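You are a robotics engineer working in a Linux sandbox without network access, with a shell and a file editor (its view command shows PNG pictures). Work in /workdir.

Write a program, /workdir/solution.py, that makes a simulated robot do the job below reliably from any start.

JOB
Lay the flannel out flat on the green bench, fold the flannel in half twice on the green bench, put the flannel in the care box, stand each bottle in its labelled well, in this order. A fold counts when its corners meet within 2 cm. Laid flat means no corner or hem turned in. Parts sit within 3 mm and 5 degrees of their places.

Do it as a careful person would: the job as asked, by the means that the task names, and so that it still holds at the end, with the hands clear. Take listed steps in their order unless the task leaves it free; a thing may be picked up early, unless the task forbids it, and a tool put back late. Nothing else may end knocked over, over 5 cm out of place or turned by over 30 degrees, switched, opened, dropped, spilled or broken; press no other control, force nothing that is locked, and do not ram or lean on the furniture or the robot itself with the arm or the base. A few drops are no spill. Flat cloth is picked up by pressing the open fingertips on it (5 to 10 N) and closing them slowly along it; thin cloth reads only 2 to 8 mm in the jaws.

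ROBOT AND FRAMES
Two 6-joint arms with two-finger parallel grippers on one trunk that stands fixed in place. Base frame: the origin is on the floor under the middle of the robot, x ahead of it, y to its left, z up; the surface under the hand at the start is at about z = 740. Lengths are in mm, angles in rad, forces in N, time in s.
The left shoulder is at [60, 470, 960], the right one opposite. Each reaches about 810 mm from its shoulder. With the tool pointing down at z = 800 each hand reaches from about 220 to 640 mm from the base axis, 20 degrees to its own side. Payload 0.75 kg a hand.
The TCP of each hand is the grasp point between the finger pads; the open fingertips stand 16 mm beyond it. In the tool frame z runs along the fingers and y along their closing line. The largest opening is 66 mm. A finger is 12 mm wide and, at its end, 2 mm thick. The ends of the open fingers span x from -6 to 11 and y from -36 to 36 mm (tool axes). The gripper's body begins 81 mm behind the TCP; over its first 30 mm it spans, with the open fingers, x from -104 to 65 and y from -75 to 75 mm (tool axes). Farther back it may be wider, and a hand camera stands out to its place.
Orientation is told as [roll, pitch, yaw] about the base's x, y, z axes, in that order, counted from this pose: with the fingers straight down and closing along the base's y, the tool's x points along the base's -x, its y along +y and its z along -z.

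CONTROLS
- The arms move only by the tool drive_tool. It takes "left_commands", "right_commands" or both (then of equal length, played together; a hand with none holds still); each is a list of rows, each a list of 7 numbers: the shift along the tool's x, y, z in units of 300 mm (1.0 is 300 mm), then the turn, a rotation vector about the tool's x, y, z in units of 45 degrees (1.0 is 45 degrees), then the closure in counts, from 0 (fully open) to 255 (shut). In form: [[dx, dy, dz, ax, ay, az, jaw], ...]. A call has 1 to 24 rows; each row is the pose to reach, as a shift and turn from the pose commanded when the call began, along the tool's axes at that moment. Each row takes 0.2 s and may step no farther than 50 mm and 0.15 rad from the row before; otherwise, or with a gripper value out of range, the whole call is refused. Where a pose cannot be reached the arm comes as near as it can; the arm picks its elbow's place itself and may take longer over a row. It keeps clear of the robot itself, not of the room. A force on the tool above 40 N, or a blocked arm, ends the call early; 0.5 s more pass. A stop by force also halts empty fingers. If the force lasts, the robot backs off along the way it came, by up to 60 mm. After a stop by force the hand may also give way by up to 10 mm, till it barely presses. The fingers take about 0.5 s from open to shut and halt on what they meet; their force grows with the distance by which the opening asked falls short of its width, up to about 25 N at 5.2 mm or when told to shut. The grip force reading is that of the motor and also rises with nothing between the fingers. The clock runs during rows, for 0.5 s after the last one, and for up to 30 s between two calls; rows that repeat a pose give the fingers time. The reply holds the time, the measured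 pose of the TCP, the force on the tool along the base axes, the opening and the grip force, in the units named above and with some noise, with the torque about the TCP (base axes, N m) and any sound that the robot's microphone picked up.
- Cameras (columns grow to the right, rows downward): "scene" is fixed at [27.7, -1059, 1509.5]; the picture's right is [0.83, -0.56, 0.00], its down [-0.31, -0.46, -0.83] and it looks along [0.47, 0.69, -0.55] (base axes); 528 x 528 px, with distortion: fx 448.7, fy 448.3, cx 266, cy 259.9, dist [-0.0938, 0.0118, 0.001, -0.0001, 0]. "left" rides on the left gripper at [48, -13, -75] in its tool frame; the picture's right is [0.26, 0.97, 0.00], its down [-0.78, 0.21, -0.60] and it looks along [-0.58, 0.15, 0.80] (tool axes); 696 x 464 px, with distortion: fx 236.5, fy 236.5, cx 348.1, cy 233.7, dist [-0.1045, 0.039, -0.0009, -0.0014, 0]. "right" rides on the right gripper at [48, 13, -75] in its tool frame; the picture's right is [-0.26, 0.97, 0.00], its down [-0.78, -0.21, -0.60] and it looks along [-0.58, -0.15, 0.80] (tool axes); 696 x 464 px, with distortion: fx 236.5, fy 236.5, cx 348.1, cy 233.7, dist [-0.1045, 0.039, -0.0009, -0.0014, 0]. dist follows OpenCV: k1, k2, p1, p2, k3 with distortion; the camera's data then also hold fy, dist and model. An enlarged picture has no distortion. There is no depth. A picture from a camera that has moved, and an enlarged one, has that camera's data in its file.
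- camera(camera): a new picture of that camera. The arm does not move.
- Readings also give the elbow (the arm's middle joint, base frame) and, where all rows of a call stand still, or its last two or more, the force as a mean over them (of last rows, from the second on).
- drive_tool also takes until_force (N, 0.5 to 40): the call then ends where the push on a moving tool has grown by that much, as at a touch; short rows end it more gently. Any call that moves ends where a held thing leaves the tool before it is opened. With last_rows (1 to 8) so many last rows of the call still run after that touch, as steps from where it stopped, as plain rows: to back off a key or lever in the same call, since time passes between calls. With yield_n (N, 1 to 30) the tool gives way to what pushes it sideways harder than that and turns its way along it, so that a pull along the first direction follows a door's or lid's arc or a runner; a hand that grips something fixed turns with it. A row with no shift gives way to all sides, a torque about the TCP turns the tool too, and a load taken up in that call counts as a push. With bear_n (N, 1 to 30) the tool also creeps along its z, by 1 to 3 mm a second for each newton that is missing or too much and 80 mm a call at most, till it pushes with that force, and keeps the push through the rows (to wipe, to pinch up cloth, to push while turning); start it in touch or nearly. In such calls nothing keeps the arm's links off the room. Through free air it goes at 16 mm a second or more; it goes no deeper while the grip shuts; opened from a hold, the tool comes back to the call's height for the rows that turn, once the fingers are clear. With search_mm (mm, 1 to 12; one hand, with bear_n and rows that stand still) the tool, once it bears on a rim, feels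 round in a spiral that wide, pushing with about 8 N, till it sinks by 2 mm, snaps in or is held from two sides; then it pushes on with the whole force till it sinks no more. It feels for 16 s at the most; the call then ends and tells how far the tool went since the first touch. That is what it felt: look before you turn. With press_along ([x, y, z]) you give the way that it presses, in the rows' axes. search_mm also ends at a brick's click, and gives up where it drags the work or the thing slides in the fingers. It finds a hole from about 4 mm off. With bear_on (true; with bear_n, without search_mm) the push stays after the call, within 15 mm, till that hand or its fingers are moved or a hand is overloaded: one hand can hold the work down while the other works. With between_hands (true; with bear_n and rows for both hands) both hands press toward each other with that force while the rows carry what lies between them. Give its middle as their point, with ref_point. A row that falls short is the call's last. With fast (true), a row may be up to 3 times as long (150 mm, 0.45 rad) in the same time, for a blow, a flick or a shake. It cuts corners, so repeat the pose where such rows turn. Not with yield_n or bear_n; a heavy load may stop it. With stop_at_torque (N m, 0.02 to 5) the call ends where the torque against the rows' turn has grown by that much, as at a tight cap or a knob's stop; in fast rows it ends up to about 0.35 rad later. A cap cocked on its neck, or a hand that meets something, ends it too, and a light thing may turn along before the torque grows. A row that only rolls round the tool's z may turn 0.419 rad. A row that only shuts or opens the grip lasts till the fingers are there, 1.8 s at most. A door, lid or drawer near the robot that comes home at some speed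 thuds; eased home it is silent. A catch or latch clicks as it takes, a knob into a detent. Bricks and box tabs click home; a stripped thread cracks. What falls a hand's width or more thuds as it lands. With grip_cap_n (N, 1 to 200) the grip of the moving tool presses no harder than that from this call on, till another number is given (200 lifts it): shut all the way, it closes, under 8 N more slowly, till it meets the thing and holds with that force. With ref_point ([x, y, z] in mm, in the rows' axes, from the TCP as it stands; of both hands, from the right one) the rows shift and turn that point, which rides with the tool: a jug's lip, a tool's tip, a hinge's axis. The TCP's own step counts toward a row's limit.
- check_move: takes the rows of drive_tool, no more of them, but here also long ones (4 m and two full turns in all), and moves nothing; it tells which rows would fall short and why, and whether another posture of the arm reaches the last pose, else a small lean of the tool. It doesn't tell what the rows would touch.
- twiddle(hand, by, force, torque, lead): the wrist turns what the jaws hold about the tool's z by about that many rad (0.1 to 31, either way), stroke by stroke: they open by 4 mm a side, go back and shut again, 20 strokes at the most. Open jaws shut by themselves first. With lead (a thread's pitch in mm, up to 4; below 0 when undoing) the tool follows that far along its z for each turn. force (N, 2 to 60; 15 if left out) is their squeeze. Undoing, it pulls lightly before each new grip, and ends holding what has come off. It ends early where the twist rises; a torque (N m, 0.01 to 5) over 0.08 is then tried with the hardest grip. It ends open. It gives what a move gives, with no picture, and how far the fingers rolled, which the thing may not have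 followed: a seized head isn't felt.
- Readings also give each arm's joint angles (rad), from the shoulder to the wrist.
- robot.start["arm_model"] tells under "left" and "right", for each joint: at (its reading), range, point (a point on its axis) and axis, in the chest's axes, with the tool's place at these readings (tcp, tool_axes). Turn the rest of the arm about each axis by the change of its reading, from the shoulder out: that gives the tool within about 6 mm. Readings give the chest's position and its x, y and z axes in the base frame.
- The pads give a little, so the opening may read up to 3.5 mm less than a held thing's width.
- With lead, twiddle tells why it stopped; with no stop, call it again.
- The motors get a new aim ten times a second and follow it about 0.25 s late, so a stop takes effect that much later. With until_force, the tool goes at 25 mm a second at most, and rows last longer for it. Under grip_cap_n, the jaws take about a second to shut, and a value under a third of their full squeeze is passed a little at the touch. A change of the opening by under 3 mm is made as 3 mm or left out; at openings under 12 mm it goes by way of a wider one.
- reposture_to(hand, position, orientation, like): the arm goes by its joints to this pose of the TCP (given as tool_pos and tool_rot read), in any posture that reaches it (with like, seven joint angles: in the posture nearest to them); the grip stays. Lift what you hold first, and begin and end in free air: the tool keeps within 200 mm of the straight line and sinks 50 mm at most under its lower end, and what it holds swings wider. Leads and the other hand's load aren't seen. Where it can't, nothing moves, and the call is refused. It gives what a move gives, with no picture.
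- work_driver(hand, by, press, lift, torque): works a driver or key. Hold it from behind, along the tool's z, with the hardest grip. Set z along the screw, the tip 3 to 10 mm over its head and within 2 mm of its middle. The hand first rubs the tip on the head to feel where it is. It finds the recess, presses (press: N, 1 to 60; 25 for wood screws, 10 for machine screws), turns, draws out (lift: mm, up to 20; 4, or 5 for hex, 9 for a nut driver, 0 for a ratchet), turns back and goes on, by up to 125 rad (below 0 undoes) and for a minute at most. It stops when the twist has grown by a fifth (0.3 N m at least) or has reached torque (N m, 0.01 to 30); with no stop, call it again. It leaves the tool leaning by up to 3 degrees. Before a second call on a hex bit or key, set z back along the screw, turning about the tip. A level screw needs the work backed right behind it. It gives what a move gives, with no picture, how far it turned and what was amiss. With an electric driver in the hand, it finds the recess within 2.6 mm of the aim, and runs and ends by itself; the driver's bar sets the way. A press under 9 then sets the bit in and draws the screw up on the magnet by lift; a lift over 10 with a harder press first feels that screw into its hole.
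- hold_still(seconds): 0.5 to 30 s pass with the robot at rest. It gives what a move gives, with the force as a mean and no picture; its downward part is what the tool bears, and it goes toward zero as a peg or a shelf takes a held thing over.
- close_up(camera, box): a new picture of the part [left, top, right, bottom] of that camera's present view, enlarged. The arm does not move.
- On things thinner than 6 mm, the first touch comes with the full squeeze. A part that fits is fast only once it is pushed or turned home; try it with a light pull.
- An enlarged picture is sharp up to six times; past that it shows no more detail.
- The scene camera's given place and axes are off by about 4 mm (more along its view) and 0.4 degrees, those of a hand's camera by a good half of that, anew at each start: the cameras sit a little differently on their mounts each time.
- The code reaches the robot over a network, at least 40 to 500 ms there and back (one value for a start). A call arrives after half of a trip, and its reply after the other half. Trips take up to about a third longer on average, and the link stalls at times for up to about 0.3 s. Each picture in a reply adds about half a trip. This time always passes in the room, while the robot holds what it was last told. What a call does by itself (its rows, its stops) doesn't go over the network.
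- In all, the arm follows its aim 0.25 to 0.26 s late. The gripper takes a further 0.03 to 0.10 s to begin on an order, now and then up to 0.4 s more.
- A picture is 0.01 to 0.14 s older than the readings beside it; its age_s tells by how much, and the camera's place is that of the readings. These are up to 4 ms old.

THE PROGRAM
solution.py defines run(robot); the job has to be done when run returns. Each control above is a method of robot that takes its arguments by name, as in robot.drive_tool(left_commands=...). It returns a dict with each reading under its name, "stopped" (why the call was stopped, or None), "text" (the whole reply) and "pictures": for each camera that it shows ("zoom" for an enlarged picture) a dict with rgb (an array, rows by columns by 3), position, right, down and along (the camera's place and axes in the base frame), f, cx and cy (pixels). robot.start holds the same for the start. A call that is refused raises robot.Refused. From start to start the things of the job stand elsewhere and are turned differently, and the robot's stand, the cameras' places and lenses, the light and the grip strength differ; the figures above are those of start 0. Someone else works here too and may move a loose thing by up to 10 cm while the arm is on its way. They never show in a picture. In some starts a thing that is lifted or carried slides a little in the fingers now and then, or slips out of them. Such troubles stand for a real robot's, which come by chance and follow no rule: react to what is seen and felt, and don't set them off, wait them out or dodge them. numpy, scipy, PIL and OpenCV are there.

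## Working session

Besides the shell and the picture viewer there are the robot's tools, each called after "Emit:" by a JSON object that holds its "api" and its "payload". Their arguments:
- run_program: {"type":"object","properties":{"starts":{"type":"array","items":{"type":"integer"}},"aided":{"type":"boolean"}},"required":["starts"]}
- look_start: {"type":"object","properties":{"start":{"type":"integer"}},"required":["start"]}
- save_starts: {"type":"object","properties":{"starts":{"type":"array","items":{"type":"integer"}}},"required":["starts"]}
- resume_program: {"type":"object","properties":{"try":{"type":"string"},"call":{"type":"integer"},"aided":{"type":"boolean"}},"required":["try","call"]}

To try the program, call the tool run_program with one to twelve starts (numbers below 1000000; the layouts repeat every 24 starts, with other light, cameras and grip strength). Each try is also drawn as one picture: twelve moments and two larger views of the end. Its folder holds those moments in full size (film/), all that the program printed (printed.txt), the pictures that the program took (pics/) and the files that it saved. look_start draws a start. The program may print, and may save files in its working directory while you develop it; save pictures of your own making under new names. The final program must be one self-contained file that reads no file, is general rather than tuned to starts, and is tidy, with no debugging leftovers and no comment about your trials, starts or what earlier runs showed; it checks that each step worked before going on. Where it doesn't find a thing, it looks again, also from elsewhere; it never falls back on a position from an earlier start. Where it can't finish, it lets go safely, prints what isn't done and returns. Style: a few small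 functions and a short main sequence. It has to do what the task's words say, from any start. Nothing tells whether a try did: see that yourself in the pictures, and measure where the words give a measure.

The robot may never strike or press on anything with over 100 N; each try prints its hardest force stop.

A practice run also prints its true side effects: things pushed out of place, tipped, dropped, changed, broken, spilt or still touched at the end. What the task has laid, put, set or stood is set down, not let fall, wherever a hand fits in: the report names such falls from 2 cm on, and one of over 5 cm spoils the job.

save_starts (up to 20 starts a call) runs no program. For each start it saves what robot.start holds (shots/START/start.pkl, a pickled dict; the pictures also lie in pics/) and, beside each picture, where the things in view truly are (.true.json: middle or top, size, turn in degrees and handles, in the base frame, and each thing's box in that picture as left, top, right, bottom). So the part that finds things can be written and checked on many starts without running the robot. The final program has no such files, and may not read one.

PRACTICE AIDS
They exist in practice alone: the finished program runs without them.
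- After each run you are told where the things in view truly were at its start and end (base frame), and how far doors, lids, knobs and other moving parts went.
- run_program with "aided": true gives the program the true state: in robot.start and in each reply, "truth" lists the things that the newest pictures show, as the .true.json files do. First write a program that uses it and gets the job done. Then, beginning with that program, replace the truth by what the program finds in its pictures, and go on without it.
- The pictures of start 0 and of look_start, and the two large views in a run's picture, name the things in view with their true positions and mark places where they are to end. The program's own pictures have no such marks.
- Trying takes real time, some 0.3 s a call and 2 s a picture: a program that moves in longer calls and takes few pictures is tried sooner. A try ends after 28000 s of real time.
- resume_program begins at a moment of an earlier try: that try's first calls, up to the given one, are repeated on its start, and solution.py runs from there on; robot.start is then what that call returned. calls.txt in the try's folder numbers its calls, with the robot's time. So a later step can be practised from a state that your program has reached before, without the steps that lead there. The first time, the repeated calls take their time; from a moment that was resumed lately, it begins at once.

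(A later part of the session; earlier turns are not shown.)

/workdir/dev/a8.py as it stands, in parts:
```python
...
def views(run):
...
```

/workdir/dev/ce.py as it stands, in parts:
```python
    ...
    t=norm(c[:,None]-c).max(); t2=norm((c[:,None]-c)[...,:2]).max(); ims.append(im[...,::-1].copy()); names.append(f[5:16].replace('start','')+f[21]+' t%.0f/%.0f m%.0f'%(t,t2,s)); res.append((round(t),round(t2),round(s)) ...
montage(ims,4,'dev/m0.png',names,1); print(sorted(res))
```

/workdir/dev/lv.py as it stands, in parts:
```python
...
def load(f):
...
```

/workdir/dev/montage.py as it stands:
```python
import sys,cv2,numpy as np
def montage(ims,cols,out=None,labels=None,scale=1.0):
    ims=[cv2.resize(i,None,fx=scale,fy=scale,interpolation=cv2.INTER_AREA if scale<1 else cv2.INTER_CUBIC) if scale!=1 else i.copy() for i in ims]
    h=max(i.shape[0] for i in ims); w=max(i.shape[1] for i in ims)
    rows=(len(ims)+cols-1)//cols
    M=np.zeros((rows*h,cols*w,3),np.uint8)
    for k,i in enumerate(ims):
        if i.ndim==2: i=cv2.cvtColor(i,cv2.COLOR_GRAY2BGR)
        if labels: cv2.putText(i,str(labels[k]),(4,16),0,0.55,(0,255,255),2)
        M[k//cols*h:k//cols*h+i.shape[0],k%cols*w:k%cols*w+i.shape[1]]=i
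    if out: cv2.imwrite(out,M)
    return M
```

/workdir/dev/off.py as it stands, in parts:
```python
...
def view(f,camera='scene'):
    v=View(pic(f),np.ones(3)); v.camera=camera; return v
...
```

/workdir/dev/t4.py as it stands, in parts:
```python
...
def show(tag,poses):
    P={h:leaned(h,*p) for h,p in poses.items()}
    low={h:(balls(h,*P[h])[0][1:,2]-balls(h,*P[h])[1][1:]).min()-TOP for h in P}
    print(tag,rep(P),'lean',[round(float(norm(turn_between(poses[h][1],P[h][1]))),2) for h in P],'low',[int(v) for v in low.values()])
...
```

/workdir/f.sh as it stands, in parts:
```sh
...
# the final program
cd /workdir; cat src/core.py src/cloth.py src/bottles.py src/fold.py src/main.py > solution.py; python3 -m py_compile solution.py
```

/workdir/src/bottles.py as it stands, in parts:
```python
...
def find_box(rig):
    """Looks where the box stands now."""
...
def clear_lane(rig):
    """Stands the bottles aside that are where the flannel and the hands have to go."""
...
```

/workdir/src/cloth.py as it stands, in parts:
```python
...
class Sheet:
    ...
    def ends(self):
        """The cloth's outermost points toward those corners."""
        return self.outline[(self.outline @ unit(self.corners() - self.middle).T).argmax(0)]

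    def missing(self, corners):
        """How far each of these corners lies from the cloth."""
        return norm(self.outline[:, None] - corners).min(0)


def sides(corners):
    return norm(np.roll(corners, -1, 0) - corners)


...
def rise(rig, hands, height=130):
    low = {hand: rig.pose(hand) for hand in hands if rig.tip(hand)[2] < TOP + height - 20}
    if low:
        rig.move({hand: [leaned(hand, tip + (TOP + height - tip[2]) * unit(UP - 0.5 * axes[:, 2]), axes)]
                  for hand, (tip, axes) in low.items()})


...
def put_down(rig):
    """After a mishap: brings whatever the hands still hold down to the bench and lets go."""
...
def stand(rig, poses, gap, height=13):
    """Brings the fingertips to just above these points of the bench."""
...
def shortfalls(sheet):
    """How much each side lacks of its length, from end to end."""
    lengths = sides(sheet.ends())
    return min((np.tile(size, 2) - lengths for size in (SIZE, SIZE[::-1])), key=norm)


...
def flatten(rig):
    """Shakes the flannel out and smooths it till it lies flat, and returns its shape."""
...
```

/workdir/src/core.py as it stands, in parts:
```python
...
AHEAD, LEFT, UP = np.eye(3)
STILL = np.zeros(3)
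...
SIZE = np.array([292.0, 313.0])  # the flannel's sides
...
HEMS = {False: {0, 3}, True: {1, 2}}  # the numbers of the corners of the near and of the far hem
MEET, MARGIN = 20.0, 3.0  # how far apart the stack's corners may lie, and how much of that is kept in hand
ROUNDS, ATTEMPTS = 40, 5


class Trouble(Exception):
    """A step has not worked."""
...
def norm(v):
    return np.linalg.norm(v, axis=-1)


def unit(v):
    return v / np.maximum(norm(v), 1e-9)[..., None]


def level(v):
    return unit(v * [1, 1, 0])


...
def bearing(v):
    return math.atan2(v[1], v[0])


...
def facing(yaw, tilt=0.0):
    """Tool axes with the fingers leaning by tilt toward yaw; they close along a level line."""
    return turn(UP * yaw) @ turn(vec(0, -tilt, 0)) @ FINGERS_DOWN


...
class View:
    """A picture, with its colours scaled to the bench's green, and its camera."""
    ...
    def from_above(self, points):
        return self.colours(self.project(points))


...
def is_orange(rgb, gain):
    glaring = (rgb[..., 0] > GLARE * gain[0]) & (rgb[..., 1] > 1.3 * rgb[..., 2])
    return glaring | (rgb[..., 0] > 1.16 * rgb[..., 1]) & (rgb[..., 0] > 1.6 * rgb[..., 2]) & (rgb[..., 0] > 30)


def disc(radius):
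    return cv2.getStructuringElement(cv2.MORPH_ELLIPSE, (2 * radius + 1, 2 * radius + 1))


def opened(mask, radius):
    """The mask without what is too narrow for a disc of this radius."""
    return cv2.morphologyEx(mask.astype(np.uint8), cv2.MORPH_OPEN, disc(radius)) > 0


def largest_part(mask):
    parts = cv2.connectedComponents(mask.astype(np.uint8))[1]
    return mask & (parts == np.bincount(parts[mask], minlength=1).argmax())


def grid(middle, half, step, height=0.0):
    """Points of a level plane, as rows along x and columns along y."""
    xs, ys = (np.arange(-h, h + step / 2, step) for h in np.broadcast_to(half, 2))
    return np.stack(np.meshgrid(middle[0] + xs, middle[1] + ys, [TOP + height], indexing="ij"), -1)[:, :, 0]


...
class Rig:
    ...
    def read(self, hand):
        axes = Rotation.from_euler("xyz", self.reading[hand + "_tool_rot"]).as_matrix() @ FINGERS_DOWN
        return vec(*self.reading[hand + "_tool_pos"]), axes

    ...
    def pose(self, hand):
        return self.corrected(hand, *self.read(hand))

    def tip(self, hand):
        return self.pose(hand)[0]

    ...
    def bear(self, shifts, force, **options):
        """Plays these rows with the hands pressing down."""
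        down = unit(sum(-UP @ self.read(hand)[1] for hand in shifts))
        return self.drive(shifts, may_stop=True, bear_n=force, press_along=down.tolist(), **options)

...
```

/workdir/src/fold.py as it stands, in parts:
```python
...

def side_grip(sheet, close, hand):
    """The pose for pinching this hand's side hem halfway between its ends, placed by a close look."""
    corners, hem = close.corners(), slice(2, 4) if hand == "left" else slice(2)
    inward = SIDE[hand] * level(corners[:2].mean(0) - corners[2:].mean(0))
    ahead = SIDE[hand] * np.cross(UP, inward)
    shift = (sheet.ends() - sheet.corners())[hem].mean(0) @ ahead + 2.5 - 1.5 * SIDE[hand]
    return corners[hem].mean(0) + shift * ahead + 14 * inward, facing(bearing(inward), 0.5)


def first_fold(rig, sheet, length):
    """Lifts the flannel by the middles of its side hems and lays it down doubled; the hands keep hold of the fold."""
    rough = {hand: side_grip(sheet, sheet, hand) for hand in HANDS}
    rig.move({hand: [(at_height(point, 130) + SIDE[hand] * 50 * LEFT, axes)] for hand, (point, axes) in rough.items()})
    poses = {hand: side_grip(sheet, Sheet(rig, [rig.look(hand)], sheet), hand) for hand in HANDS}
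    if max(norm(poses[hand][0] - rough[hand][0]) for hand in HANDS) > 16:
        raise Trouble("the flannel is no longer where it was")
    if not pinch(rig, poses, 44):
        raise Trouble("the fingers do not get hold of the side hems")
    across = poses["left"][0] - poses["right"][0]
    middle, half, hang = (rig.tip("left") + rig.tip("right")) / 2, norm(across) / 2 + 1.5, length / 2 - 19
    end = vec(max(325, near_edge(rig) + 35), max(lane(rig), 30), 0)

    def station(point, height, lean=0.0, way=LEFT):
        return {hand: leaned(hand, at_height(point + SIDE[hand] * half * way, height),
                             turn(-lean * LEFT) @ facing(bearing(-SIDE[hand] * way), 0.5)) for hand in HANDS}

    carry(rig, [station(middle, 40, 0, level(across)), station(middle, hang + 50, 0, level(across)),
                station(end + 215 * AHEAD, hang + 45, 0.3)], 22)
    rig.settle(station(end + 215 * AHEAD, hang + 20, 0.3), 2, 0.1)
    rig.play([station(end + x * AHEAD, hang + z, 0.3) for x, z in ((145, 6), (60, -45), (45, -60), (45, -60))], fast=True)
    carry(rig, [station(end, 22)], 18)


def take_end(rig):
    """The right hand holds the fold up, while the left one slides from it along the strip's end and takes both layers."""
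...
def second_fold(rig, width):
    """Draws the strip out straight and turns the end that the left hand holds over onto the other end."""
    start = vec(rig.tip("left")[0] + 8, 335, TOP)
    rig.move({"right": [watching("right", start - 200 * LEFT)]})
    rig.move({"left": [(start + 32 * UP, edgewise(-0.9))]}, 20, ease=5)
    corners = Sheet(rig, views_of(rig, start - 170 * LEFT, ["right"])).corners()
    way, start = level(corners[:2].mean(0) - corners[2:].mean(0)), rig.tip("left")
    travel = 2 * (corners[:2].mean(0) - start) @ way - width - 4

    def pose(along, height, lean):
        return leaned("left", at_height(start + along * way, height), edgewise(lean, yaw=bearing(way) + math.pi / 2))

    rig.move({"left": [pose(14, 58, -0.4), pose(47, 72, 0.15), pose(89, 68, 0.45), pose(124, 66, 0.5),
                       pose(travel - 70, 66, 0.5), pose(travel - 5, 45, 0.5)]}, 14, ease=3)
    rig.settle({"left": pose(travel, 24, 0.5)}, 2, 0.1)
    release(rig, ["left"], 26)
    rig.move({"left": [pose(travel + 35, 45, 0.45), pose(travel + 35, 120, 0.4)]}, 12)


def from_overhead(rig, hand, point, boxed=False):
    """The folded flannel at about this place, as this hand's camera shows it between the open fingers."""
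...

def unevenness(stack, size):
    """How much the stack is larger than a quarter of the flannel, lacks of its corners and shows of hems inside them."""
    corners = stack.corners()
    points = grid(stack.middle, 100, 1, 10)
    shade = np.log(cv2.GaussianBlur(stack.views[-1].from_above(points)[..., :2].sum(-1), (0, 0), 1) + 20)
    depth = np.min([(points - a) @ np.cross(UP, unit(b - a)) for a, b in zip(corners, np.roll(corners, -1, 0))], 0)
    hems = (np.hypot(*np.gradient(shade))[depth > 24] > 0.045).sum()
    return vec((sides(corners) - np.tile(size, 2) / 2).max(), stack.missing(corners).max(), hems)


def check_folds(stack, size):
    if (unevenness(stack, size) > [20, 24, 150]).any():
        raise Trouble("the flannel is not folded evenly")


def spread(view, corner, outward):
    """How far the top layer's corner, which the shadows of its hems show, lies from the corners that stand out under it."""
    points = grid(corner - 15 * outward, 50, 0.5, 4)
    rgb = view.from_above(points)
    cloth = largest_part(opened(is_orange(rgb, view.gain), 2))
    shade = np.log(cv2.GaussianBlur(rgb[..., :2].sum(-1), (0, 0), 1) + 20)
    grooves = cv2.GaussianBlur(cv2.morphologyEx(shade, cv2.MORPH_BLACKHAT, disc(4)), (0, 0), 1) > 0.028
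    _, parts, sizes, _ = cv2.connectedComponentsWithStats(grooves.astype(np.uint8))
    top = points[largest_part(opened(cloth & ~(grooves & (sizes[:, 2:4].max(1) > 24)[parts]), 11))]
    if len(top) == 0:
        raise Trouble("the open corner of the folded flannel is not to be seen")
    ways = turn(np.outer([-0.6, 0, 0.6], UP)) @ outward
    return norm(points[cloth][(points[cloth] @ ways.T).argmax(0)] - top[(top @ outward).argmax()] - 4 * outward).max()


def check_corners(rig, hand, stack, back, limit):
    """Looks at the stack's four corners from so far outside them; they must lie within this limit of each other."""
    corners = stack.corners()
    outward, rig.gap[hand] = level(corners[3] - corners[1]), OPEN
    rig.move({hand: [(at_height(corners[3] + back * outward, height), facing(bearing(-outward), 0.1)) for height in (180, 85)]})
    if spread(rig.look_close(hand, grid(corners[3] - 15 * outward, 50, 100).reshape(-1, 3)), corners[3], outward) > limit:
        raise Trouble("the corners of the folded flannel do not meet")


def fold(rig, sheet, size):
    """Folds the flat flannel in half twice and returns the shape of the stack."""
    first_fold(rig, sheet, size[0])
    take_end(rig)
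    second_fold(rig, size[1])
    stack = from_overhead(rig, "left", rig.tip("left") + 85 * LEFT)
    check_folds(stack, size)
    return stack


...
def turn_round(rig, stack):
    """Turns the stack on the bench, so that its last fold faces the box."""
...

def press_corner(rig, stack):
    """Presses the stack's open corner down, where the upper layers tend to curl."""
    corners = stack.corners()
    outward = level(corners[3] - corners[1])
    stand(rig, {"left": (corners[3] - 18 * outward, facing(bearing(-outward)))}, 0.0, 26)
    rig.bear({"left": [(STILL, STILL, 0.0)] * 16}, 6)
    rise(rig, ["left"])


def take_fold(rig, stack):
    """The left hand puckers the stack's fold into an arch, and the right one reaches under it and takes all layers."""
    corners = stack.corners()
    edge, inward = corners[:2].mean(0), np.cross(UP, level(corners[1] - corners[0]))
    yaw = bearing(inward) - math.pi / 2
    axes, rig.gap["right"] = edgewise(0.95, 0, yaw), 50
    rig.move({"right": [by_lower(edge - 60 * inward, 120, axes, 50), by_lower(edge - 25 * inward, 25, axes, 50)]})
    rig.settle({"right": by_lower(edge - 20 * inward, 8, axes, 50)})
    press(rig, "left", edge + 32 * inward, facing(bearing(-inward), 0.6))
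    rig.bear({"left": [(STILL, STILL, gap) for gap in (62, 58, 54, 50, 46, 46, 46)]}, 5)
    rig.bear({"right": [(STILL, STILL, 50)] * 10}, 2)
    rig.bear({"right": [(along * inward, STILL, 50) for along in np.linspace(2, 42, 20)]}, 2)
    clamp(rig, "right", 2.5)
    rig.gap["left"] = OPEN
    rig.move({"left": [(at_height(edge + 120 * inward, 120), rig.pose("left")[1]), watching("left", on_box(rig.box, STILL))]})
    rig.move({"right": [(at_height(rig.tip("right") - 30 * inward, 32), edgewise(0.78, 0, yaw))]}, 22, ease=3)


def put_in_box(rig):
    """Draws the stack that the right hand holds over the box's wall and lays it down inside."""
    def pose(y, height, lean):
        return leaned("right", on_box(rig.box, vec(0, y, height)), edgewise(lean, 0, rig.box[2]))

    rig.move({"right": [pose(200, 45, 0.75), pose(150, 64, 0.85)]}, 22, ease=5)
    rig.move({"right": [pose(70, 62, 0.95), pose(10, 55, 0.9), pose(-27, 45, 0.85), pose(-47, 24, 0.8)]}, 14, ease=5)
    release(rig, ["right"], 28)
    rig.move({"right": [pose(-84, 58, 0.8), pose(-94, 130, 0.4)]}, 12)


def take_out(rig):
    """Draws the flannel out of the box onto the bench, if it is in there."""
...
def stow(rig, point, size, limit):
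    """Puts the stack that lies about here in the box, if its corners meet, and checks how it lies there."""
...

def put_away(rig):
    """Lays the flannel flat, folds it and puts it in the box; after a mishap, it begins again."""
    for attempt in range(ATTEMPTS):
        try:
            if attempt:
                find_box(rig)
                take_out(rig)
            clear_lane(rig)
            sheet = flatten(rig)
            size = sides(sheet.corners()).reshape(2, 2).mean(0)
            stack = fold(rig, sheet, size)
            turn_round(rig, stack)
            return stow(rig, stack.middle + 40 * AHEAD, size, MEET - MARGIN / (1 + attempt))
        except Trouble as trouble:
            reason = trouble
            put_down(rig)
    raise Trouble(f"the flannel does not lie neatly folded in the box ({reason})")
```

```bash
cd /workdir && cat > dev/ne.py <<'E'
import glob,re,ast,numpy as np,sys
rows=[]
for b in sys.argv[1:]:
  for d in sorted(glob.glob(f'runs/{b}_*')):
    kind=None
    for l in open(d+'/log.txt'):
        m=re.search(r'\] (fold2|boxed) (\[\[.*?\]\])',l)
        if m: kind=m[1]; c=np.array(ast.literal_eval(m[2]))
        m=re.search(r'\] neat \[(.*?)\] \[(.*?)\] (\[.*\])',l)
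        if m and kind:
            u=np.array(m[1].split(),float); s=np.array(m[2].split(),float)
            rows.append((kind,d[5:],(s[0]+s[2])/2,(s[1]+s[3])/2,s.max(),u[1],u[2],np.linalg.norm((c[:,None]-c)[...,:2],axis=-1).max(),ast.literal_eval(m[3])[-1]))
for k in ('fold2','boxed'):
    print(k)
    for r in sorted((r for r in rows if r[0]==k),key=lambda r:r[7]):
        if r[7]<34: print('%-13s ex %4.1f ey %4.1f max %4.1f miss %4.1f hems %3.0f | 2d %2.0f 3d %2.0f'%r[1:])
E
python3 dev/ne.py 101 105 110
```

```text
fold2
105_start86   ex  0.2 ey -0.4 max  0.8 miss  6.3 hems   0 | 2d  4 3d 22
101_start80   ex  3.5 ey  1.4 max  3.9 miss  6.9 hems   0 | 2d  7 3d  9
105_start95   ex  2.2 ey  0.5 max  2.6 miss  8.6 hems   0 | 2d  8 3d 12
110_start96   ex  5.0 ey  2.5 max  6.3 miss  5.2 hems   0 | 2d  8 3d 12
101_start76   ex  3.5 ey -0.9 max  5.0 miss  5.3 hems   0 | 2d  8 3d 10
110_start105  ex  0.8 ey  0.9 max  3.8 miss  6.2 hems   0 | 2d  9 3d  9
101_start73   ex  1.8 ey  0.1 max  2.1 miss  5.5 hems   0 | 2d  9 3d 10
110_start99   ex  3.1 ey  1.3 max  3.4 miss  8.5 hems   0 | 2d  9 3d  9
105_start84   ex  3.0 ey  5.0 max  8.0 miss  6.7 hems   5 | 2d 10 3d 13
105_start88   ex  4.0 ey  4.2 max  5.6 miss 11.0 hems   0 | 2d 11 3d 23
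110_start106  ex  3.6 ey  1.2 max  4.9 miss 12.1 hems   0 | 2d 11 3d 19
110_start97   ex  2.4 ey -0.6 max  5.2 miss  7.2 hems   0 | 2d 11 3d 11
101_start75   ex  2.1 ey  0.5 max  3.5 miss  5.6 hems   0 | 2d 11 3d 16
110_start102  ex -1.0 ey  0.7 max  3.1 miss  6.1 hems  92 | 2d 11 3d 12
105_start85   ex  3.7 ey  0.8 max 12.8 miss  8.3 hems  45 | 2d 11 3d 12
105_start91   ex  3.9 ey  3.7 max  4.8 miss 13.8 hems   0 | 2d 13 3d 13
110_start97   ex  0.5 ey -0.3 max  2.4 miss  5.9 hems   0 | 2d 13 3d 13
101_start83   ex  1.6 ey -0.3 max  2.5 miss  5.7 hems   0 | 2d 13 3d 15
110_start101  ex  1.6 ey  1.6 max  4.8 miss  5.3 hems   0 | 2d 13 3d 19
105_start92   ex  2.7 ey  3.2 max  7.4 miss  8.9 hems   0 | 2d 13 3d 21
101_start77   ex  2.0 ey -0.6 max  3.2 miss  5.5 hems   0 | 2d 14 3d 18
110_start107  ex  4.0 ey  1.4 max  6.4 miss  6.1 hems   0 | 2d 14 3d 23
110_start104  ex  3.1 ey  4.2 max  4.8 miss  6.7 hems   0 | 2d 16 3d 21
101_start82   ex  2.5 ey  0.4 max  4.5 miss  6.5 hems  94 | 2d 16 3d 19
105_start87   ex  3.2 ey  4.7 max  9.4 miss 14.9 hems   0 | 2d 16 3d 17
101_start78   ex  1.7 ey -0.5 max  3.9 miss  6.8 hems  54 | 2d 16 3d 26
105_start94   ex  2.8 ey  2.2 max  6.9 miss 10.7 hems   0 | 2d 17 3d 17
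110_start96   ex  5.3 ey  4.8 max  7.1 miss 11.4 hems   0 | 2d 18 3d 20
110_start98   ex  5.9 ey  7.3 max 11.9 miss 16.6 hems   5 | 2d 18 3d 18
110_start98   ex  6.7 ey  4.0 max 12.5 miss 19.9 hems   0 | 2d 18 3d 18
101_start72   ex  9.5 ey  3.2 max 13.4 miss 16.0 hems   0 | 2d 18 3d 19
110_start103  ex  0.5 ey  0.2 max  1.1 miss  6.0 hems   0 | 2d 19 3d 38
105_start89   ex  5.0 ey  4.6 max  6.6 miss 11.6 hems   0 | 2d 21 3d 21
110_start103  ex -0.7 ey  4.1 max  6.0 miss  6.0 hems  43 | 2d 22 3d 22
110_start104  ex  3.6 ey  5.5 max  7.7 miss 10.7 hems 133 | 2d 22 3d 25
110_start100  ex  2.0 ey  6.0 max  7.8 miss  7.5 hems   0 | 2d 24 3d 24
101_start73   ex  1.2 ey  0.5 max  3.2 miss  6.2 hems  32 | 2d 24 3d 26
110_start98   ex  4.2 ey  7.5 max 11.4 miss 15.6 hems   0 | 2d 27 3d 27
boxed
101_start76   ex -1.1 ey  1.5 max  6.4 miss 10.2 hems   0 | 2d  6 3d 11
110_start104  ex  0.9 ey  6.1 max  6.5 miss 10.7 hems   0 | 2d  6 3d 17
101_start80   ex  2.0 ey  2.9 max  7.2 miss 10.2 hems   0 | 2d  7 3d  9
110_start106  ex  1.8 ey  2.0 max  8.3 miss 10.5 hems   0 | 2d  8 3d 20
110_start96   ex  3.6 ey  4.0 max  6.9 miss  9.7 hems   0 | 2d 10 3d 13
110_start105  ex -1.0 ey  3.2 max  4.6 miss  9.9 hems   0 | 2d 10 3d 11
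110_start99   ex  3.0 ey  2.5 max  9.8 miss 10.8 hems   0 | 2d 11 3d 16
101_start75   ex  0.4 ey  2.2 max  3.1 miss  9.8 hems   0 | 2d 11 3d 16
110_start97   ex -0.6 ey  4.1 max  7.5 miss 10.2 hems   0 | 2d 13 3d 13
110_start100  ex  2.0 ey  5.5 max  6.6 miss 11.1 hems   0 | 2d 14 3d 22
110_start107  ex  5.3 ey  2.5 max 10.5 miss  9.9 hems   0 | 2d 15 3d 18
110_start102  ex -1.9 ey  3.5 max  5.5 miss 10.3 hems   0 | 2d 15 3d 16
101_start72   ex  7.0 ey  5.5 max 16.1 miss 13.1 hems   0 | 2d 15 3d 16
110_start103  ex -0.9 ey  3.2 max  7.8 miss 10.8 hems   0 | 2d 16 3d 23
101_start78   ex  1.1 ey  2.2 max  6.0 miss 10.9 hems   0 | 2d 18 3d 25
101_start77   ex -0.8 ey  1.5 max  6.1 miss 10.9 hems   0 | 2d 20 3d 21
101_start82   ex -0.2 ey  4.8 max  9.6 miss  9.6 hems 192 | 2d 21 3d 23
101_start73   ex -1.8 ey  3.1 max  6.2 miss 26.8 hems   0 | 2d 21 3d 22
110_start101  ex -1.2 ey  3.7 max  7.4 miss  9.8 hems  55 | 2d 21 3d 21
110_start98   ex  6.1 ey  4.7 max 20.2 miss 18.1 hems   0 | 2d 22 3d 23
101_start83   ex  4.1 ey  2.7 max 11.3 miss 12.9 hems   0 | 2d 24 3d 25
101_start73   ex  6.6 ey  2.9 max 15.1 miss 14.7 hems   0 | 2d 28 3d 29
```

```bash
cd /workdir && python3 - <<'E'
import cv2,glob,numpy as np
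fs=['110_start100/v254','110_start98/v225','110_start104/v803','110_start103/v254','110_start107/v229','110_start96/v200']
ims=[]
for f in fs:
    im=cv2.imread(glob.glob('runs/'+f+'_corner.jpg')[0]); s=480/max(im.shape[:2]); im=cv2.resize(im,None,fx=s,fy=s); c=np.zeros((400,480,3),np.uint8); im=im[:400]; c[:im.shape[0],:im.shape[1]]=im; cv2.putText(c,f,(3,15),0,.5,(0,255,255),1); ims.append(c)
cv2.imwrite('dev/m0.png',np.vstack([np.hstack(ims[:3]),np.hstack(ims[3:])]))
E
```

```text
(no output)
```

View /workdir/dev/m0.png

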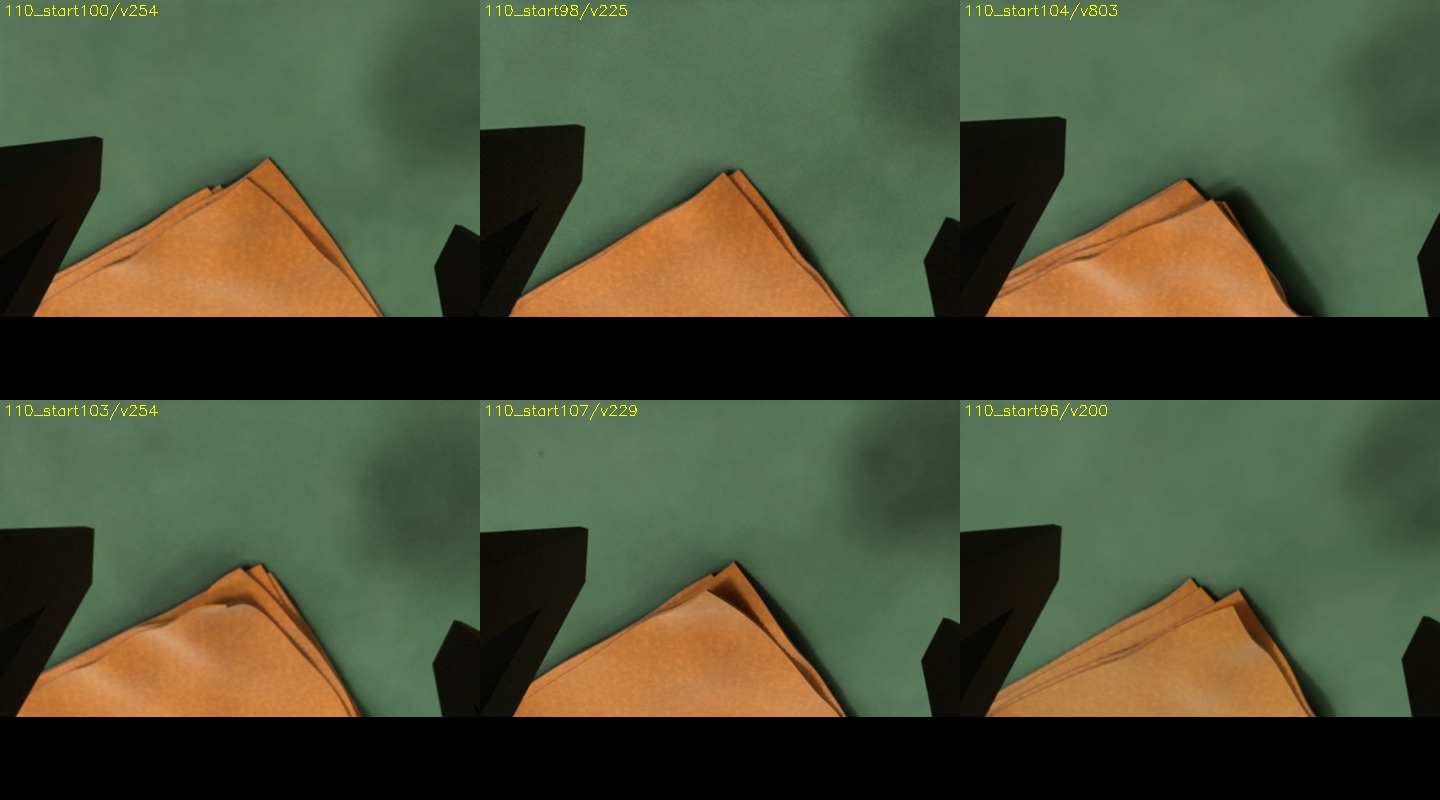

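```bash
cd /workdir && cat dev/lv.py; cat dev/cc.py; ls runs/*/k*_corner.pkl | wc -l
```

```text
# load kept surveys
import sys,pickle,glob,types,numpy as np,cv2,os
sys.path.insert(0,'/workdir/dev')
src=''.join(open(f'/workdir/src/{p}.py').read() for p in ('core','cloth','bottles','fold'))
exec(src,globals())
from montage import montage
np.set_printoptions(precision=2,suppress=True,linewidth=200,legacy='1.25')
def load(f):
    (vs,bench),truth=pickle.load(open(f,'rb'))
    views=[]
    for d in vs:
        v=View.__new__(View); v.__dict__.update(d); v.rgb=v.rgb.astype(np.float32); v.rgb[...,0]=np.where(v.rgb[...,0]>GLARE*v.gain[0]-1,v.rgb.max(-1),v.rgb[...,0]); views.append(v)
    c=None
    try: c=eval([l for l in open(os.path.dirname(f)+'/log.txt') if 'CAL=' in l][0].split('CAL=')[1])
    except Exception: pass
    rig=types.SimpleNamespace(bench=bench,box=np.array(c['box']) if c else np.r_[bench+[-130,-264],0])
    return rig,views,truth
import json
def cal_of(run): return eval([l for l in open(run+'/log.txt') if 'CAL=' in l][0].split('CAL=')[1])
def pic(run,n):
    "a program's picture, placed"
    f=glob.glob(f'{run}/pics/{n:03d}_*.json')[0]; cam=f.split('_')[-1][:-5]; d=json.load(open(f)); d['rgb']=cv2.imread(f[:-4]+'png')[...,::-1]
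    v=View(d,np.ones(3)); c=cal_of(run); ks=sorted(glob.glob(run+'/k*_survey.pkl'))
    if cam=='zoom':
        cam='scene' if norm(v.position-json.load(open(glob.glob(run+'/pics/*scene.json')[0]))['position'])<5 else 'left' if v.position[1]>-50 else 'right'
    v.camera=cam; e=np.array(c['error'][cam])
    if cam!='scene':
        k=[u for u in load(ks[0])[1] if u.camera==cam][0]; tt,ta=true_pose(k.lines,*k.tool,e)
        R=(ta@turn(e[15:18])).T@k.axes.T; m=(k.position-tt)@ta-e[12:15]
        ax=v.axes.T@R.T; v.tool=(v.position-ax@m,ax); v.lines=joint_lines(cam,*v.tool)
    return placed(v,e)
exec(open('dev/lv.py').read())
import sys,glob
sys.path.insert(0,'dev')
from montage import montage
ims=[];names=[]
for f in sorted(glob.glob(sys.argv[1])):
    (views,bench,p),truth=pickle.load(open(f,'rb'))
    v=View.__new__(View); v.__dict__.update(views[0]); v.rgb=v.rgb.astype(np.float32)
    c=np.array(truth['flannel']['own_corners'],float)
    u=v.project(c.mean(0)).astype(int); im=np.clip(v.rgb,0,255).astype(np.uint8).copy()
    for q in v.project(c): cv2.circle(im,tuple(q.round().astype(int)),5,(0,0,255),1)
    x,y=np.clip(u[0]-200,0,im.shape[1]-400),np.clip(u[1]-120,0,im.shape[0]-300)
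    ims.append(im[y:y+300,x:x+400,::-1]); names.append(f[5:16].replace('start','')+' %.0f'%norm(c[:,None]-c).max())
montage(ims,5,'dev/m0.png',names,.8); print(v.rgb.shape,v.position,c.mean(0))
56
```

```bash
cd /workdir && ls runs/*/k*_corner.pkl | cut -c6-8 | uniq -c; cat > dev/ce.py <<'E'
exec(open('dev/lv.py').read())
def spread2(view, corner, outward, show=None):
    points = grid(corner - 15 * outward, 50, 0.5, 4)
    rgb = view.from_above(points)
    cloth = largest_part(opened(is_orange(rgb, view.gain), 1))
    shade = np.log(cv2.GaussianBlur(rgb[..., :2].sum(-1), (0, 0), 1) + 20)
    grooves = cv2.GaussianBlur(cv2.morphologyEx(shade, cv2.MORPH_BLACKHAT, disc(4)), (0, 0), 1) > 0.028
    _, parts, sizes, _ = cv2.connectedComponentsWithStats(grooves.astype(np.uint8))
    top = points[largest_part(opened(cloth & ~(grooves & (sizes[:, 2:4].max(1) > 24)[parts]), 11))]
    filled = cv2.filter2D(cloth.astype(np.float32), -1, disc(R) / disc(R).sum())
    tips = points[cloth & (filled < TH) & (norm(points - corner) < 32)]
    tips = np.vstack([tips, top[(top @ outward).argmax()] + 4 * outward])
    im=np.clip(rgb,0,255).astype(np.uint8).copy()
    for t in tips: cv2.circle(im,tuple(((t-points[0,0])[1::-1]/.5).round().astype(int)),1,(0,0,255),-1)
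    if show is not None: show.append(im)
    return norm(tips[:,None]-tips).max(),norm(tips-tips[-1]).max()
R,TH=7,.43
ims=[];names=[]
for f in sorted(glob.glob('runs/1*/k*_corner.pkl')):
    (views,a,b),truth=pickle.load(open(f,'rb'))
    if np.shape(a)!=(3,): continue
    v=View.__new__(View); v.__dict__.update(views[0]); v.rgb=v.rgb.astype(np.float32)
    c=np.array(truth['flannel']['own_corners'],float)
    s=spread2(v,b,a,ims); t=norm(c[:,None]-c).max()
    print(f[5:22],v.camera,'old %.0f'%spread(v,b,a),'new %.0f %.0f'%s,'true %.0f 2d %.0f z %.0f'%(t,norm((c[:,None]-c)[...,:2]).max(),np.ptp(c[:,2]))); names.append(f[14:17]+' %.0f/%.0f'%(s[0],t))
montage(ims,8,'dev/m0.png',names,1)
E
python3 dev/ce.py
```

```text
     10 101
     10 105
      3 106
      1 107
      1 108
      2 109
     29 110
106_start78/k007_ left old 26 new 26 26 true 26 2d 16 z 21
106_start78/k022_ left old 25 new 25 25 true 26 2d 15 z 21
106_start78/k050_ right old 21 new 21 21 true 23 2d 14 z 19
107_start78/k022_ left old 20 new 20 20 true 22 2d 15 z 16
108_start78/k025_ left old 20 new 20 20 true 21 2d 14 z 16
109_start78/k011_ left old 21 new 21 21 true 22 2d 15 z 16
109_start78/k047_ right old 23 new 24 24 true 24 2d 17 z 16
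110_start100/k254 left old 11 new 27 17 true 26 2d 26 z 5
110_start100/k289 right old 13 new 13 13 true 22 2d 14 z 20
110_start101/k467 left old 16 new 16 16 true 14 2d 14 z 9
110_start101/k502 right old 25 new 25 25 true 21 2d 21 z 11
110_start102/k222 left old 11 new 15 10 true 14 2d 13 z 4
110_start102/k257 right old 11 new 18 11 true 16 2d 15 z 6
110_start103/k254 left old 15 new 15 15 true 25 2d 15 z 20
110_start103/k288 right old 23 new 24 24 true 23 2d 16 z 17
110_start103/k540 left old 21 new 21 21 true 20 2d 20 z 12
110_start104/k458 left old 24 new 24 24 true 22 2d 21 z 12
110_start104/k803 left old 13 new 18 13 true 21 2d 17 z 13
110_start104/k840 right old 8 new 7 7 true 17 2d 6 z 16
110_start105/k278 left old 10 new 7 7 true 8 2d 8 z 7
110_start105/k316 right old 12 new 13 13 true 11 2d 10 z 7
110_start106/k497 left old 8 new 9 9 true 15 2d 8 z 12
110_start106/k535 right old 16 new 27 27 true 20 2d 8 z 18
110_start107/k229 left old 13 new 13 13 true 18 2d 12 z 15
110_start107/k263 right old 13 new 17 14 true 18 2d 15 z 10
110_start96/k200_ left old 19 new 20 19 true 19 2d 18 z 7
110_start96/k398_ left old 6 new 4 4 true 11 2d 8 z 8
110_start96/k434_ right old 11 new 12 11 true 13 2d 10 z 9
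110_start97/k226_ left old 14 new 14 14 true 11 2d 10 z 5
110_start97/k439_ left old 11 new 11 11 true 10 2d 10 z 5
110_start97/k480_ right old 17 new 16 16 true 13 2d 13 z 8
110_start98/k225_ left old 6 new 6 6 true 21 2d 21 z 3
110_start98/k471_ left old 22 new 22 22 true 24 2d 24 z 6
110_start98/k675_ left old 19 new 19 19 true 17 2d 17 z 4
110_start99/k324_ left old 7 new 8 8 true 9 2d 9 z 8
110_start99/k366_ right old 13 new 14 14 true 16 2d 11 z 12
```

View /workdir/dev/m0.png

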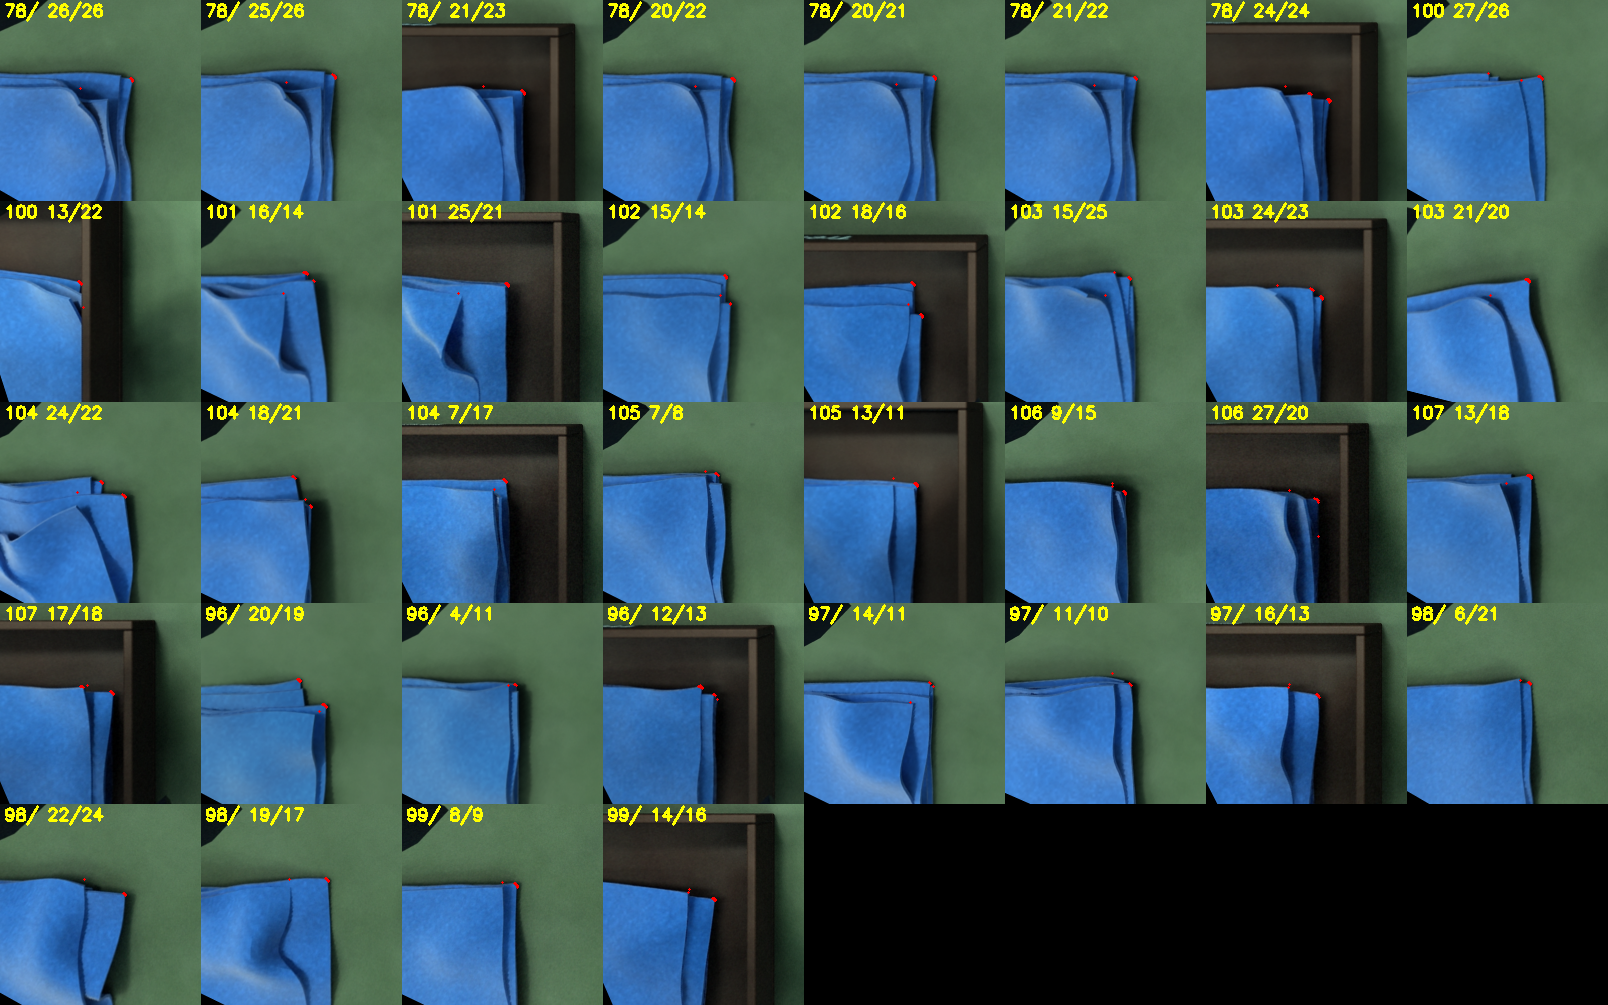

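```bash
cd /workdir && python3 - <<'E'
import re
p='src/fold.py'; s=open(p).read()
a=s.index('def unevenness'); b=s.index('def check_corners')
s=s[:a]+'''def unevenness(stack, size):
    """About how far apart the corners lie, going by the stack's excess size, the corners it lacks and hems inside it."""
    corners = stack.corners()
    points = grid(stack.middle, 100, 1, 10)
    shade = np.log(cv2.GaussianBlur(stack.views[-1].from_above(points)[..., :2].sum(-1), (0, 0), 1) + 20)
    depth = np.min([(points - a) @ np.cross(UP, unit(b - a)) for a, b in zip(corners, np.roll(corners, -1, 0))], 0)
    hems = (np.hypot(*np.gradient(shade))[depth > 24] > 0.045).sum()
    return max(3.1 * (lengths(stack) - size / 2).max(), 1.15 * stack.missing(corners).max(), hems / 9)


def spread(view, corner, outward):
    """How far apart the layers' corners lie: those that stand out, and the top one, which the shadows of its hems show."""
    points = grid(corner - 15 * outward, 50, 0.5, 4)
    rgb = view.from_above(points)
    cloth = largest_part(opened(is_orange(cv2.GaussianBlur(rgb, (0, 0), 0.8), view.gain), 1))
    shade = np.log(cv2.GaussianBlur(rgb[..., :2].sum(-1), (0, 0), 1) + 20)
    grooves = cv2.GaussianBlur(cv2.morphologyEx(shade, cv2.MORPH_BLACKHAT, disc(4)), (0, 0), 1) > 0.028
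    _, parts, sizes, _ = cv2.connectedComponentsWithStats(grooves.astype(np.uint8))
    top = points[largest_part(opened(cloth & ~(grooves & (sizes[:, 2:4].max(1) > 24)[parts]), 11))]
    pointed = cloth & (cv2.filter2D(1.0 * cloth, -1, disc(7) / disc(7).sum()) < 0.43) & (norm(points - corner) < 32)
    if len(top) == 0 or not pointed.any():
        raise Trouble("the open corner of the folded flannel is not to be seen")
    tips = np.vstack([points[pointed], top[(top @ outward).argmax()] + 4 * outward])
    return norm(tips[:, None] - tips).max()


def check_folds(stack, size, limit):
    if unevenness(stack, size) > limit:
        raise Trouble("the flannel is not folded evenly")


'''+s[b:]
s=s.replace('''def fold(rig, sheet, size):
    """Folds the flat flannel in half twice and returns the shape of the stack."""
    first_fold(rig, sheet, size[0])
    take_end(rig)
    second_fold(rig, size[1])
    stack = from_overhead(rig, "left", rig.tip("left") + 85 * LEFT)
    check_folds(stack, size)
    return stack
''','''def fold(rig, sheet, limit):
    """Folds the flat flannel in half twice and returns the shape of the stack."""
    first_fold(rig, sheet)
    take_end(rig)
    second_fold(rig, lengths(sheet)[1])
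    stack = from_overhead(rig, "left", rig.tip("left") + 85 * LEFT)
    check_folds(stack, lengths(sheet), limit)
    return stack
''')
s=s.replace('def first_fold(rig, sheet, length):','def first_fold(rig, sheet):').replace('norm(across) / 2 + 1.5, length / 2 - 19','norm(across) / 2 + 1.5, lengths(sheet)[0] / 2 - 19')
s=s.replace('def side_grip(','''def lengths(sheet):
    """The cloth's size from near to far and from right to left."""
    return sides(sheet.corners()).reshape(2, 2).mean(0)


def side_grip(''')
s=s.replace('@ way - width - 4','@ way - width - 6')
s=s.replace('''pose(10, 55, 0.9), pose(-27, 45, 0.85), pose(-47, 24, 0.8)]}''','''pose(10, 55, 0.9), pose(-36, 46, 0.82), pose(-58, 24, 0.72)]}''')
s=s.replace('[pose(-84, 58, 0.8), pose(-94, 130, 0.4)]','[pose(-92, 62, 0.72), pose(-100, 130, 0.4)]')
a=s.index('def press_corner'); b=s.index('def take_fold')
s=s[:a]+'''def press_corner(rig, hand, stack):
    """Presses the stack's open corner down, where the upper layers tend to curl."""
    corners = stack.corners()
    outward = level(corners[3] - corners[1])
    stand(rig, {hand: (corners[3] - 18 * outward, facing(bearing(-outward)))}, 0.0, 28)
    rig.bear({hand: [(STILL, STILL, 0.0)] * 16}, 6)
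    rise(rig, [hand])


'''+s[b:]
s=s.replace('press_corner(rig, stack)\n    check_corners(rig, "left"','press_corner(rig, "left", stack)\n    check_corners(rig, "left"')
s=s.replace('''    check_folds(stack, size)
    check_corners(rig, "right", stack, 15, limit)''','''    press_corner(rig, "right", stack)
    check_folds(stack, size + 4, min(limit + 1, MEET))
    check_corners(rig, "right", stack, 25, min(limit + 1, MEET))''')
a=s.index('def put_away')
s=s[:a]+'''def put_away(rig):
    """Lays the flannel flat, folds it and puts it in the box; after a mishap it begins again, asking a little less."""
    for attempt, limit in enumerate(LIMITS):
        try:
            if attempt:
                find_box(rig)
                take_out(rig)
            clear_lane(rig)
            sheet = flatten(rig)
            stack = fold(rig, sheet, limit)
            turn_round(rig, stack)
            return stow(rig, stack.middle + 40 * AHEAD, lengths(sheet), limit)
        except Trouble as trouble:
            reason = trouble
            put_down(rig)
    raise Trouble(f"the flannel does not lie neatly folded in the box ({reason})")
'''
open(p,'w').write(s)
p='src/core.py'; s=open(p).read()
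s=s.replace('''MEET, MARGIN = 20.0, 3.0  # how far apart the stack's corners may lie, and how much of that is kept in hand
ROUNDS, ATTEMPTS = 40, 5
''','''MEET = 20.0  # how far apart the stack's corners may lie
LIMITS = (17.5, 18, 18.5, 19, 19.5, 20, 30)  # how far they may seem to, for the stack to go to the box, at each attempt
ROUNDS = 40  # of shaking out and smoothing in one attempt
''')
open(p,'w').write(s)
p='src/cloth.py'; s=open(p).read()
s=s.replace('''    lengths = sides(sheet.ends())
    return min((np.tile(size, 2) - lengths for size in (SIZE, SIZE[::-1])), key=norm)''','''    return min((np.tile(size, 2) - sides(sheet.ends()) for size in (SIZE, SIZE[::-1])), key=norm)''')
open(p,'w').write(s)
E
sed -i "s/'old %.0f'%spread/'src %.0f'%spread/" dev/ce.py; python3 dev/ce.py | cut -c1-80 | awk '{print $1,$2,$4,$6,$9}' | column -c 200
```

```text
bash: column: command not found
```

```bash
cd /workdir && python3 dev/ce.py | awk '{printf "%s %s src %s new %s true %s | ", substr($1,10,3),$2,$4,$6,$9; if (NR%4==0) print ""}'; python3 - <<'E'
import json,glob
for n in (317,321,325,328,343,346):
    print(n,glob.glob(f'/workdir/runs/110_start100/pics/{n}*'))
print(len(glob.glob('/workdir/runs/110_start100/pics/*.png')))
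E
ls runs/110_start100/pics | tail -5; ls runs/110_start100/ | grep -E "v3[0-9]+_held"
```

```text
78/ left src 26 new 26 true 26 | 78/ left src 25 new 25 true 26 | 78/ right src 21 new 21 true 23 | 78/ left src 20 new 20 true 22 | 
78/ left src 20 new 20 true 21 | 78/ left src 21 new 21 true 22 | 78/ right src 24 new 24 true 24 | 100 left src 27 new 27 true 26 | 
100 right src 13 new 13 true 22 | 101 left src 16 new 16 true 14 | 101 right src 25 new 25 true 21 | 102 left src 15 new 15 true 14 | 
102 right src 18 new 18 true 16 | 103 left src 15 new 15 true 25 | 103 right src 24 new 24 true 23 | 103 left src 21 new 21 true 20 | 
104 left src 24 new 24 true 22 | 104 left src 18 new 18 true 21 | 104 right src 7 new 7 true 17 | 105 left src 7 new 7 true 8 | 
105 right src 13 new 13 true 11 | 106 left src 8 new 9 true 15 | 106 right src 16 new 27 true 20 | 107 left src 13 new 13 true 18 | 
107 right src 17 new 17 true 18 | 96/ left src 20 new 20 true 19 | 96/ left src 4 new 4 true 11 | 96/ right src 9 new 12 true 13 | 
97/ left src 14 new 14 true 11 | 97/ left src 11 new 11 true 10 | 97/ right src 16 new 16 true 13 | 98/ left src 6 new 6 true 21 | 
98/ left src 22 new 22 true 24 | 98/ left src 19 new 19 true 17 | 99/ left src 8 new 8 true 9 | 99/ right src 15 new 14 true 16 | 
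317 ['/workdir/runs/110_start100/pics/317_zoom.json', '/workdir/runs/110_start100/pics/317_zoom.png']
321 []
325 ['/workdir/runs/110_start100/pics/325_right.json', '/workdir/runs/110_start100/pics/325_right.png']
328 ['/workdir/runs/110_start100/pics/328_right.json', '/workdir/runs/110_start100/pics/328_right.png']
343 ['/workdir/runs/110_start100/pics/343_right.png', '/workdir/runs/110_start100/pics/343_right.json']
346 ['/workdir/runs/110_start100/pics/346_right.json', '/workdir/runs/110_start100/pics/346_right.png']
182
537_right.png
538_zoom.json
538_zoom.png
540_zoom.json
540_zoom.png
v346_held.jpg
v375_held.jpg
```

```bash
cd /workdir && ls runs/110_start100/pics/*.png | sed 's/.*\///' | tr '\n' ' ' | cut -c1100-2200; grep -nE "camera|close_up" runs/110_start100/calls.txt | awk '$1+0>315 && $1+0<350' | cut -c1-40 | tr '\n' ';'; python3 - <<'E'
import cv2,numpy as np,glob
fs=sorted(glob.glob('/workdir/runs/110_start100/pics/*.png')); fs=[f for f in fs if 358<=int(f.split('/')[-1][:3])<=392]
ims=[]
for f in fs[:16]:
    im=cv2.resize(cv2.imread(f),(400,267)); cv2.putText(im,f.split('/')[-1],(3,15),0,.5,(0,255,255),1); ims.append(im)
while len(ims)%4: ims.append(ims[0]*0)
cv2.imwrite('/workdir/dev/m0.png',np.vstack([np.hstack(ims[i:i+4]) for i in range(0,len(ims),4)]))
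E
```

```text
340_right.png 341_zoom.png 343_right.png 344_zoom.png 346_right.png 347_zoom.png 349_right.png 351_right.png 361_right.png 366_right.png 367_zoom.png 368_zoom.png 370_right.png 371_zoom.png 373_right.png 374_zoom.png 376_right.png 377_zoom.png 379_left.png 381_zoom.png 383_right.png 384_zoom.png 386_right.png 387_zoom.png 389_right.png 390_zoom.png 392_right.png 396_right.png 397_zoom.png 398_zoom.png 400_right.png 401_zoom.png 403_right.png 404_zoom.png 407_right.png 408_zoom.png 410_left.png 411_zoom.png 413_right.png 414_zoom.png 416_right.png 417_zoom.png 419_right.png 420_zoom.png 422_right.png 426_right.png 427_zoom.png 428_zoom.png 430_right.png 431_zoom.png 433_right.png 434_zoom.png 437_right.png 438_zoom.png 440_left.png 441_zoom.png 443_right.png 444_zoom.png 446_right.png 447_zoom.png 449_right.png 450_zoom.png 452_right.png 456_right.png 457_zoom.png 458_zoom.png 460_right.png 461_zoom.png 463_right.png 464_zoom.png 467_right.png 468_zoom.png 470_left.png 471_zoom.png 473_right.png 474_zoom.png 476_right.png 477_zoom.png 479_right.png 480_zoom.png 482_right.png 484_right.
316:316 577.8 s camera;321:321 587.3 s camera;322:322 588.0 s close_up;323:323 588.8 s close_up;325:325 591.1 s camera;326:326 591.8 s close_up;328:328 594.4 s camera;329:329 595.0 s close_up;331:331 598.1 s camera;332:332 598.8 s close_up;334:334 601.6 s camera;335:335 602.3 s close_up;337:337 605.8 s camera;338:338 606.5 s close_up;340:340 610.0 s camera;341:341 610.7 s close_up;343:343 613.4 s camera;344:344 614.1 s close_up;346:346 617.4 s camera;
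```

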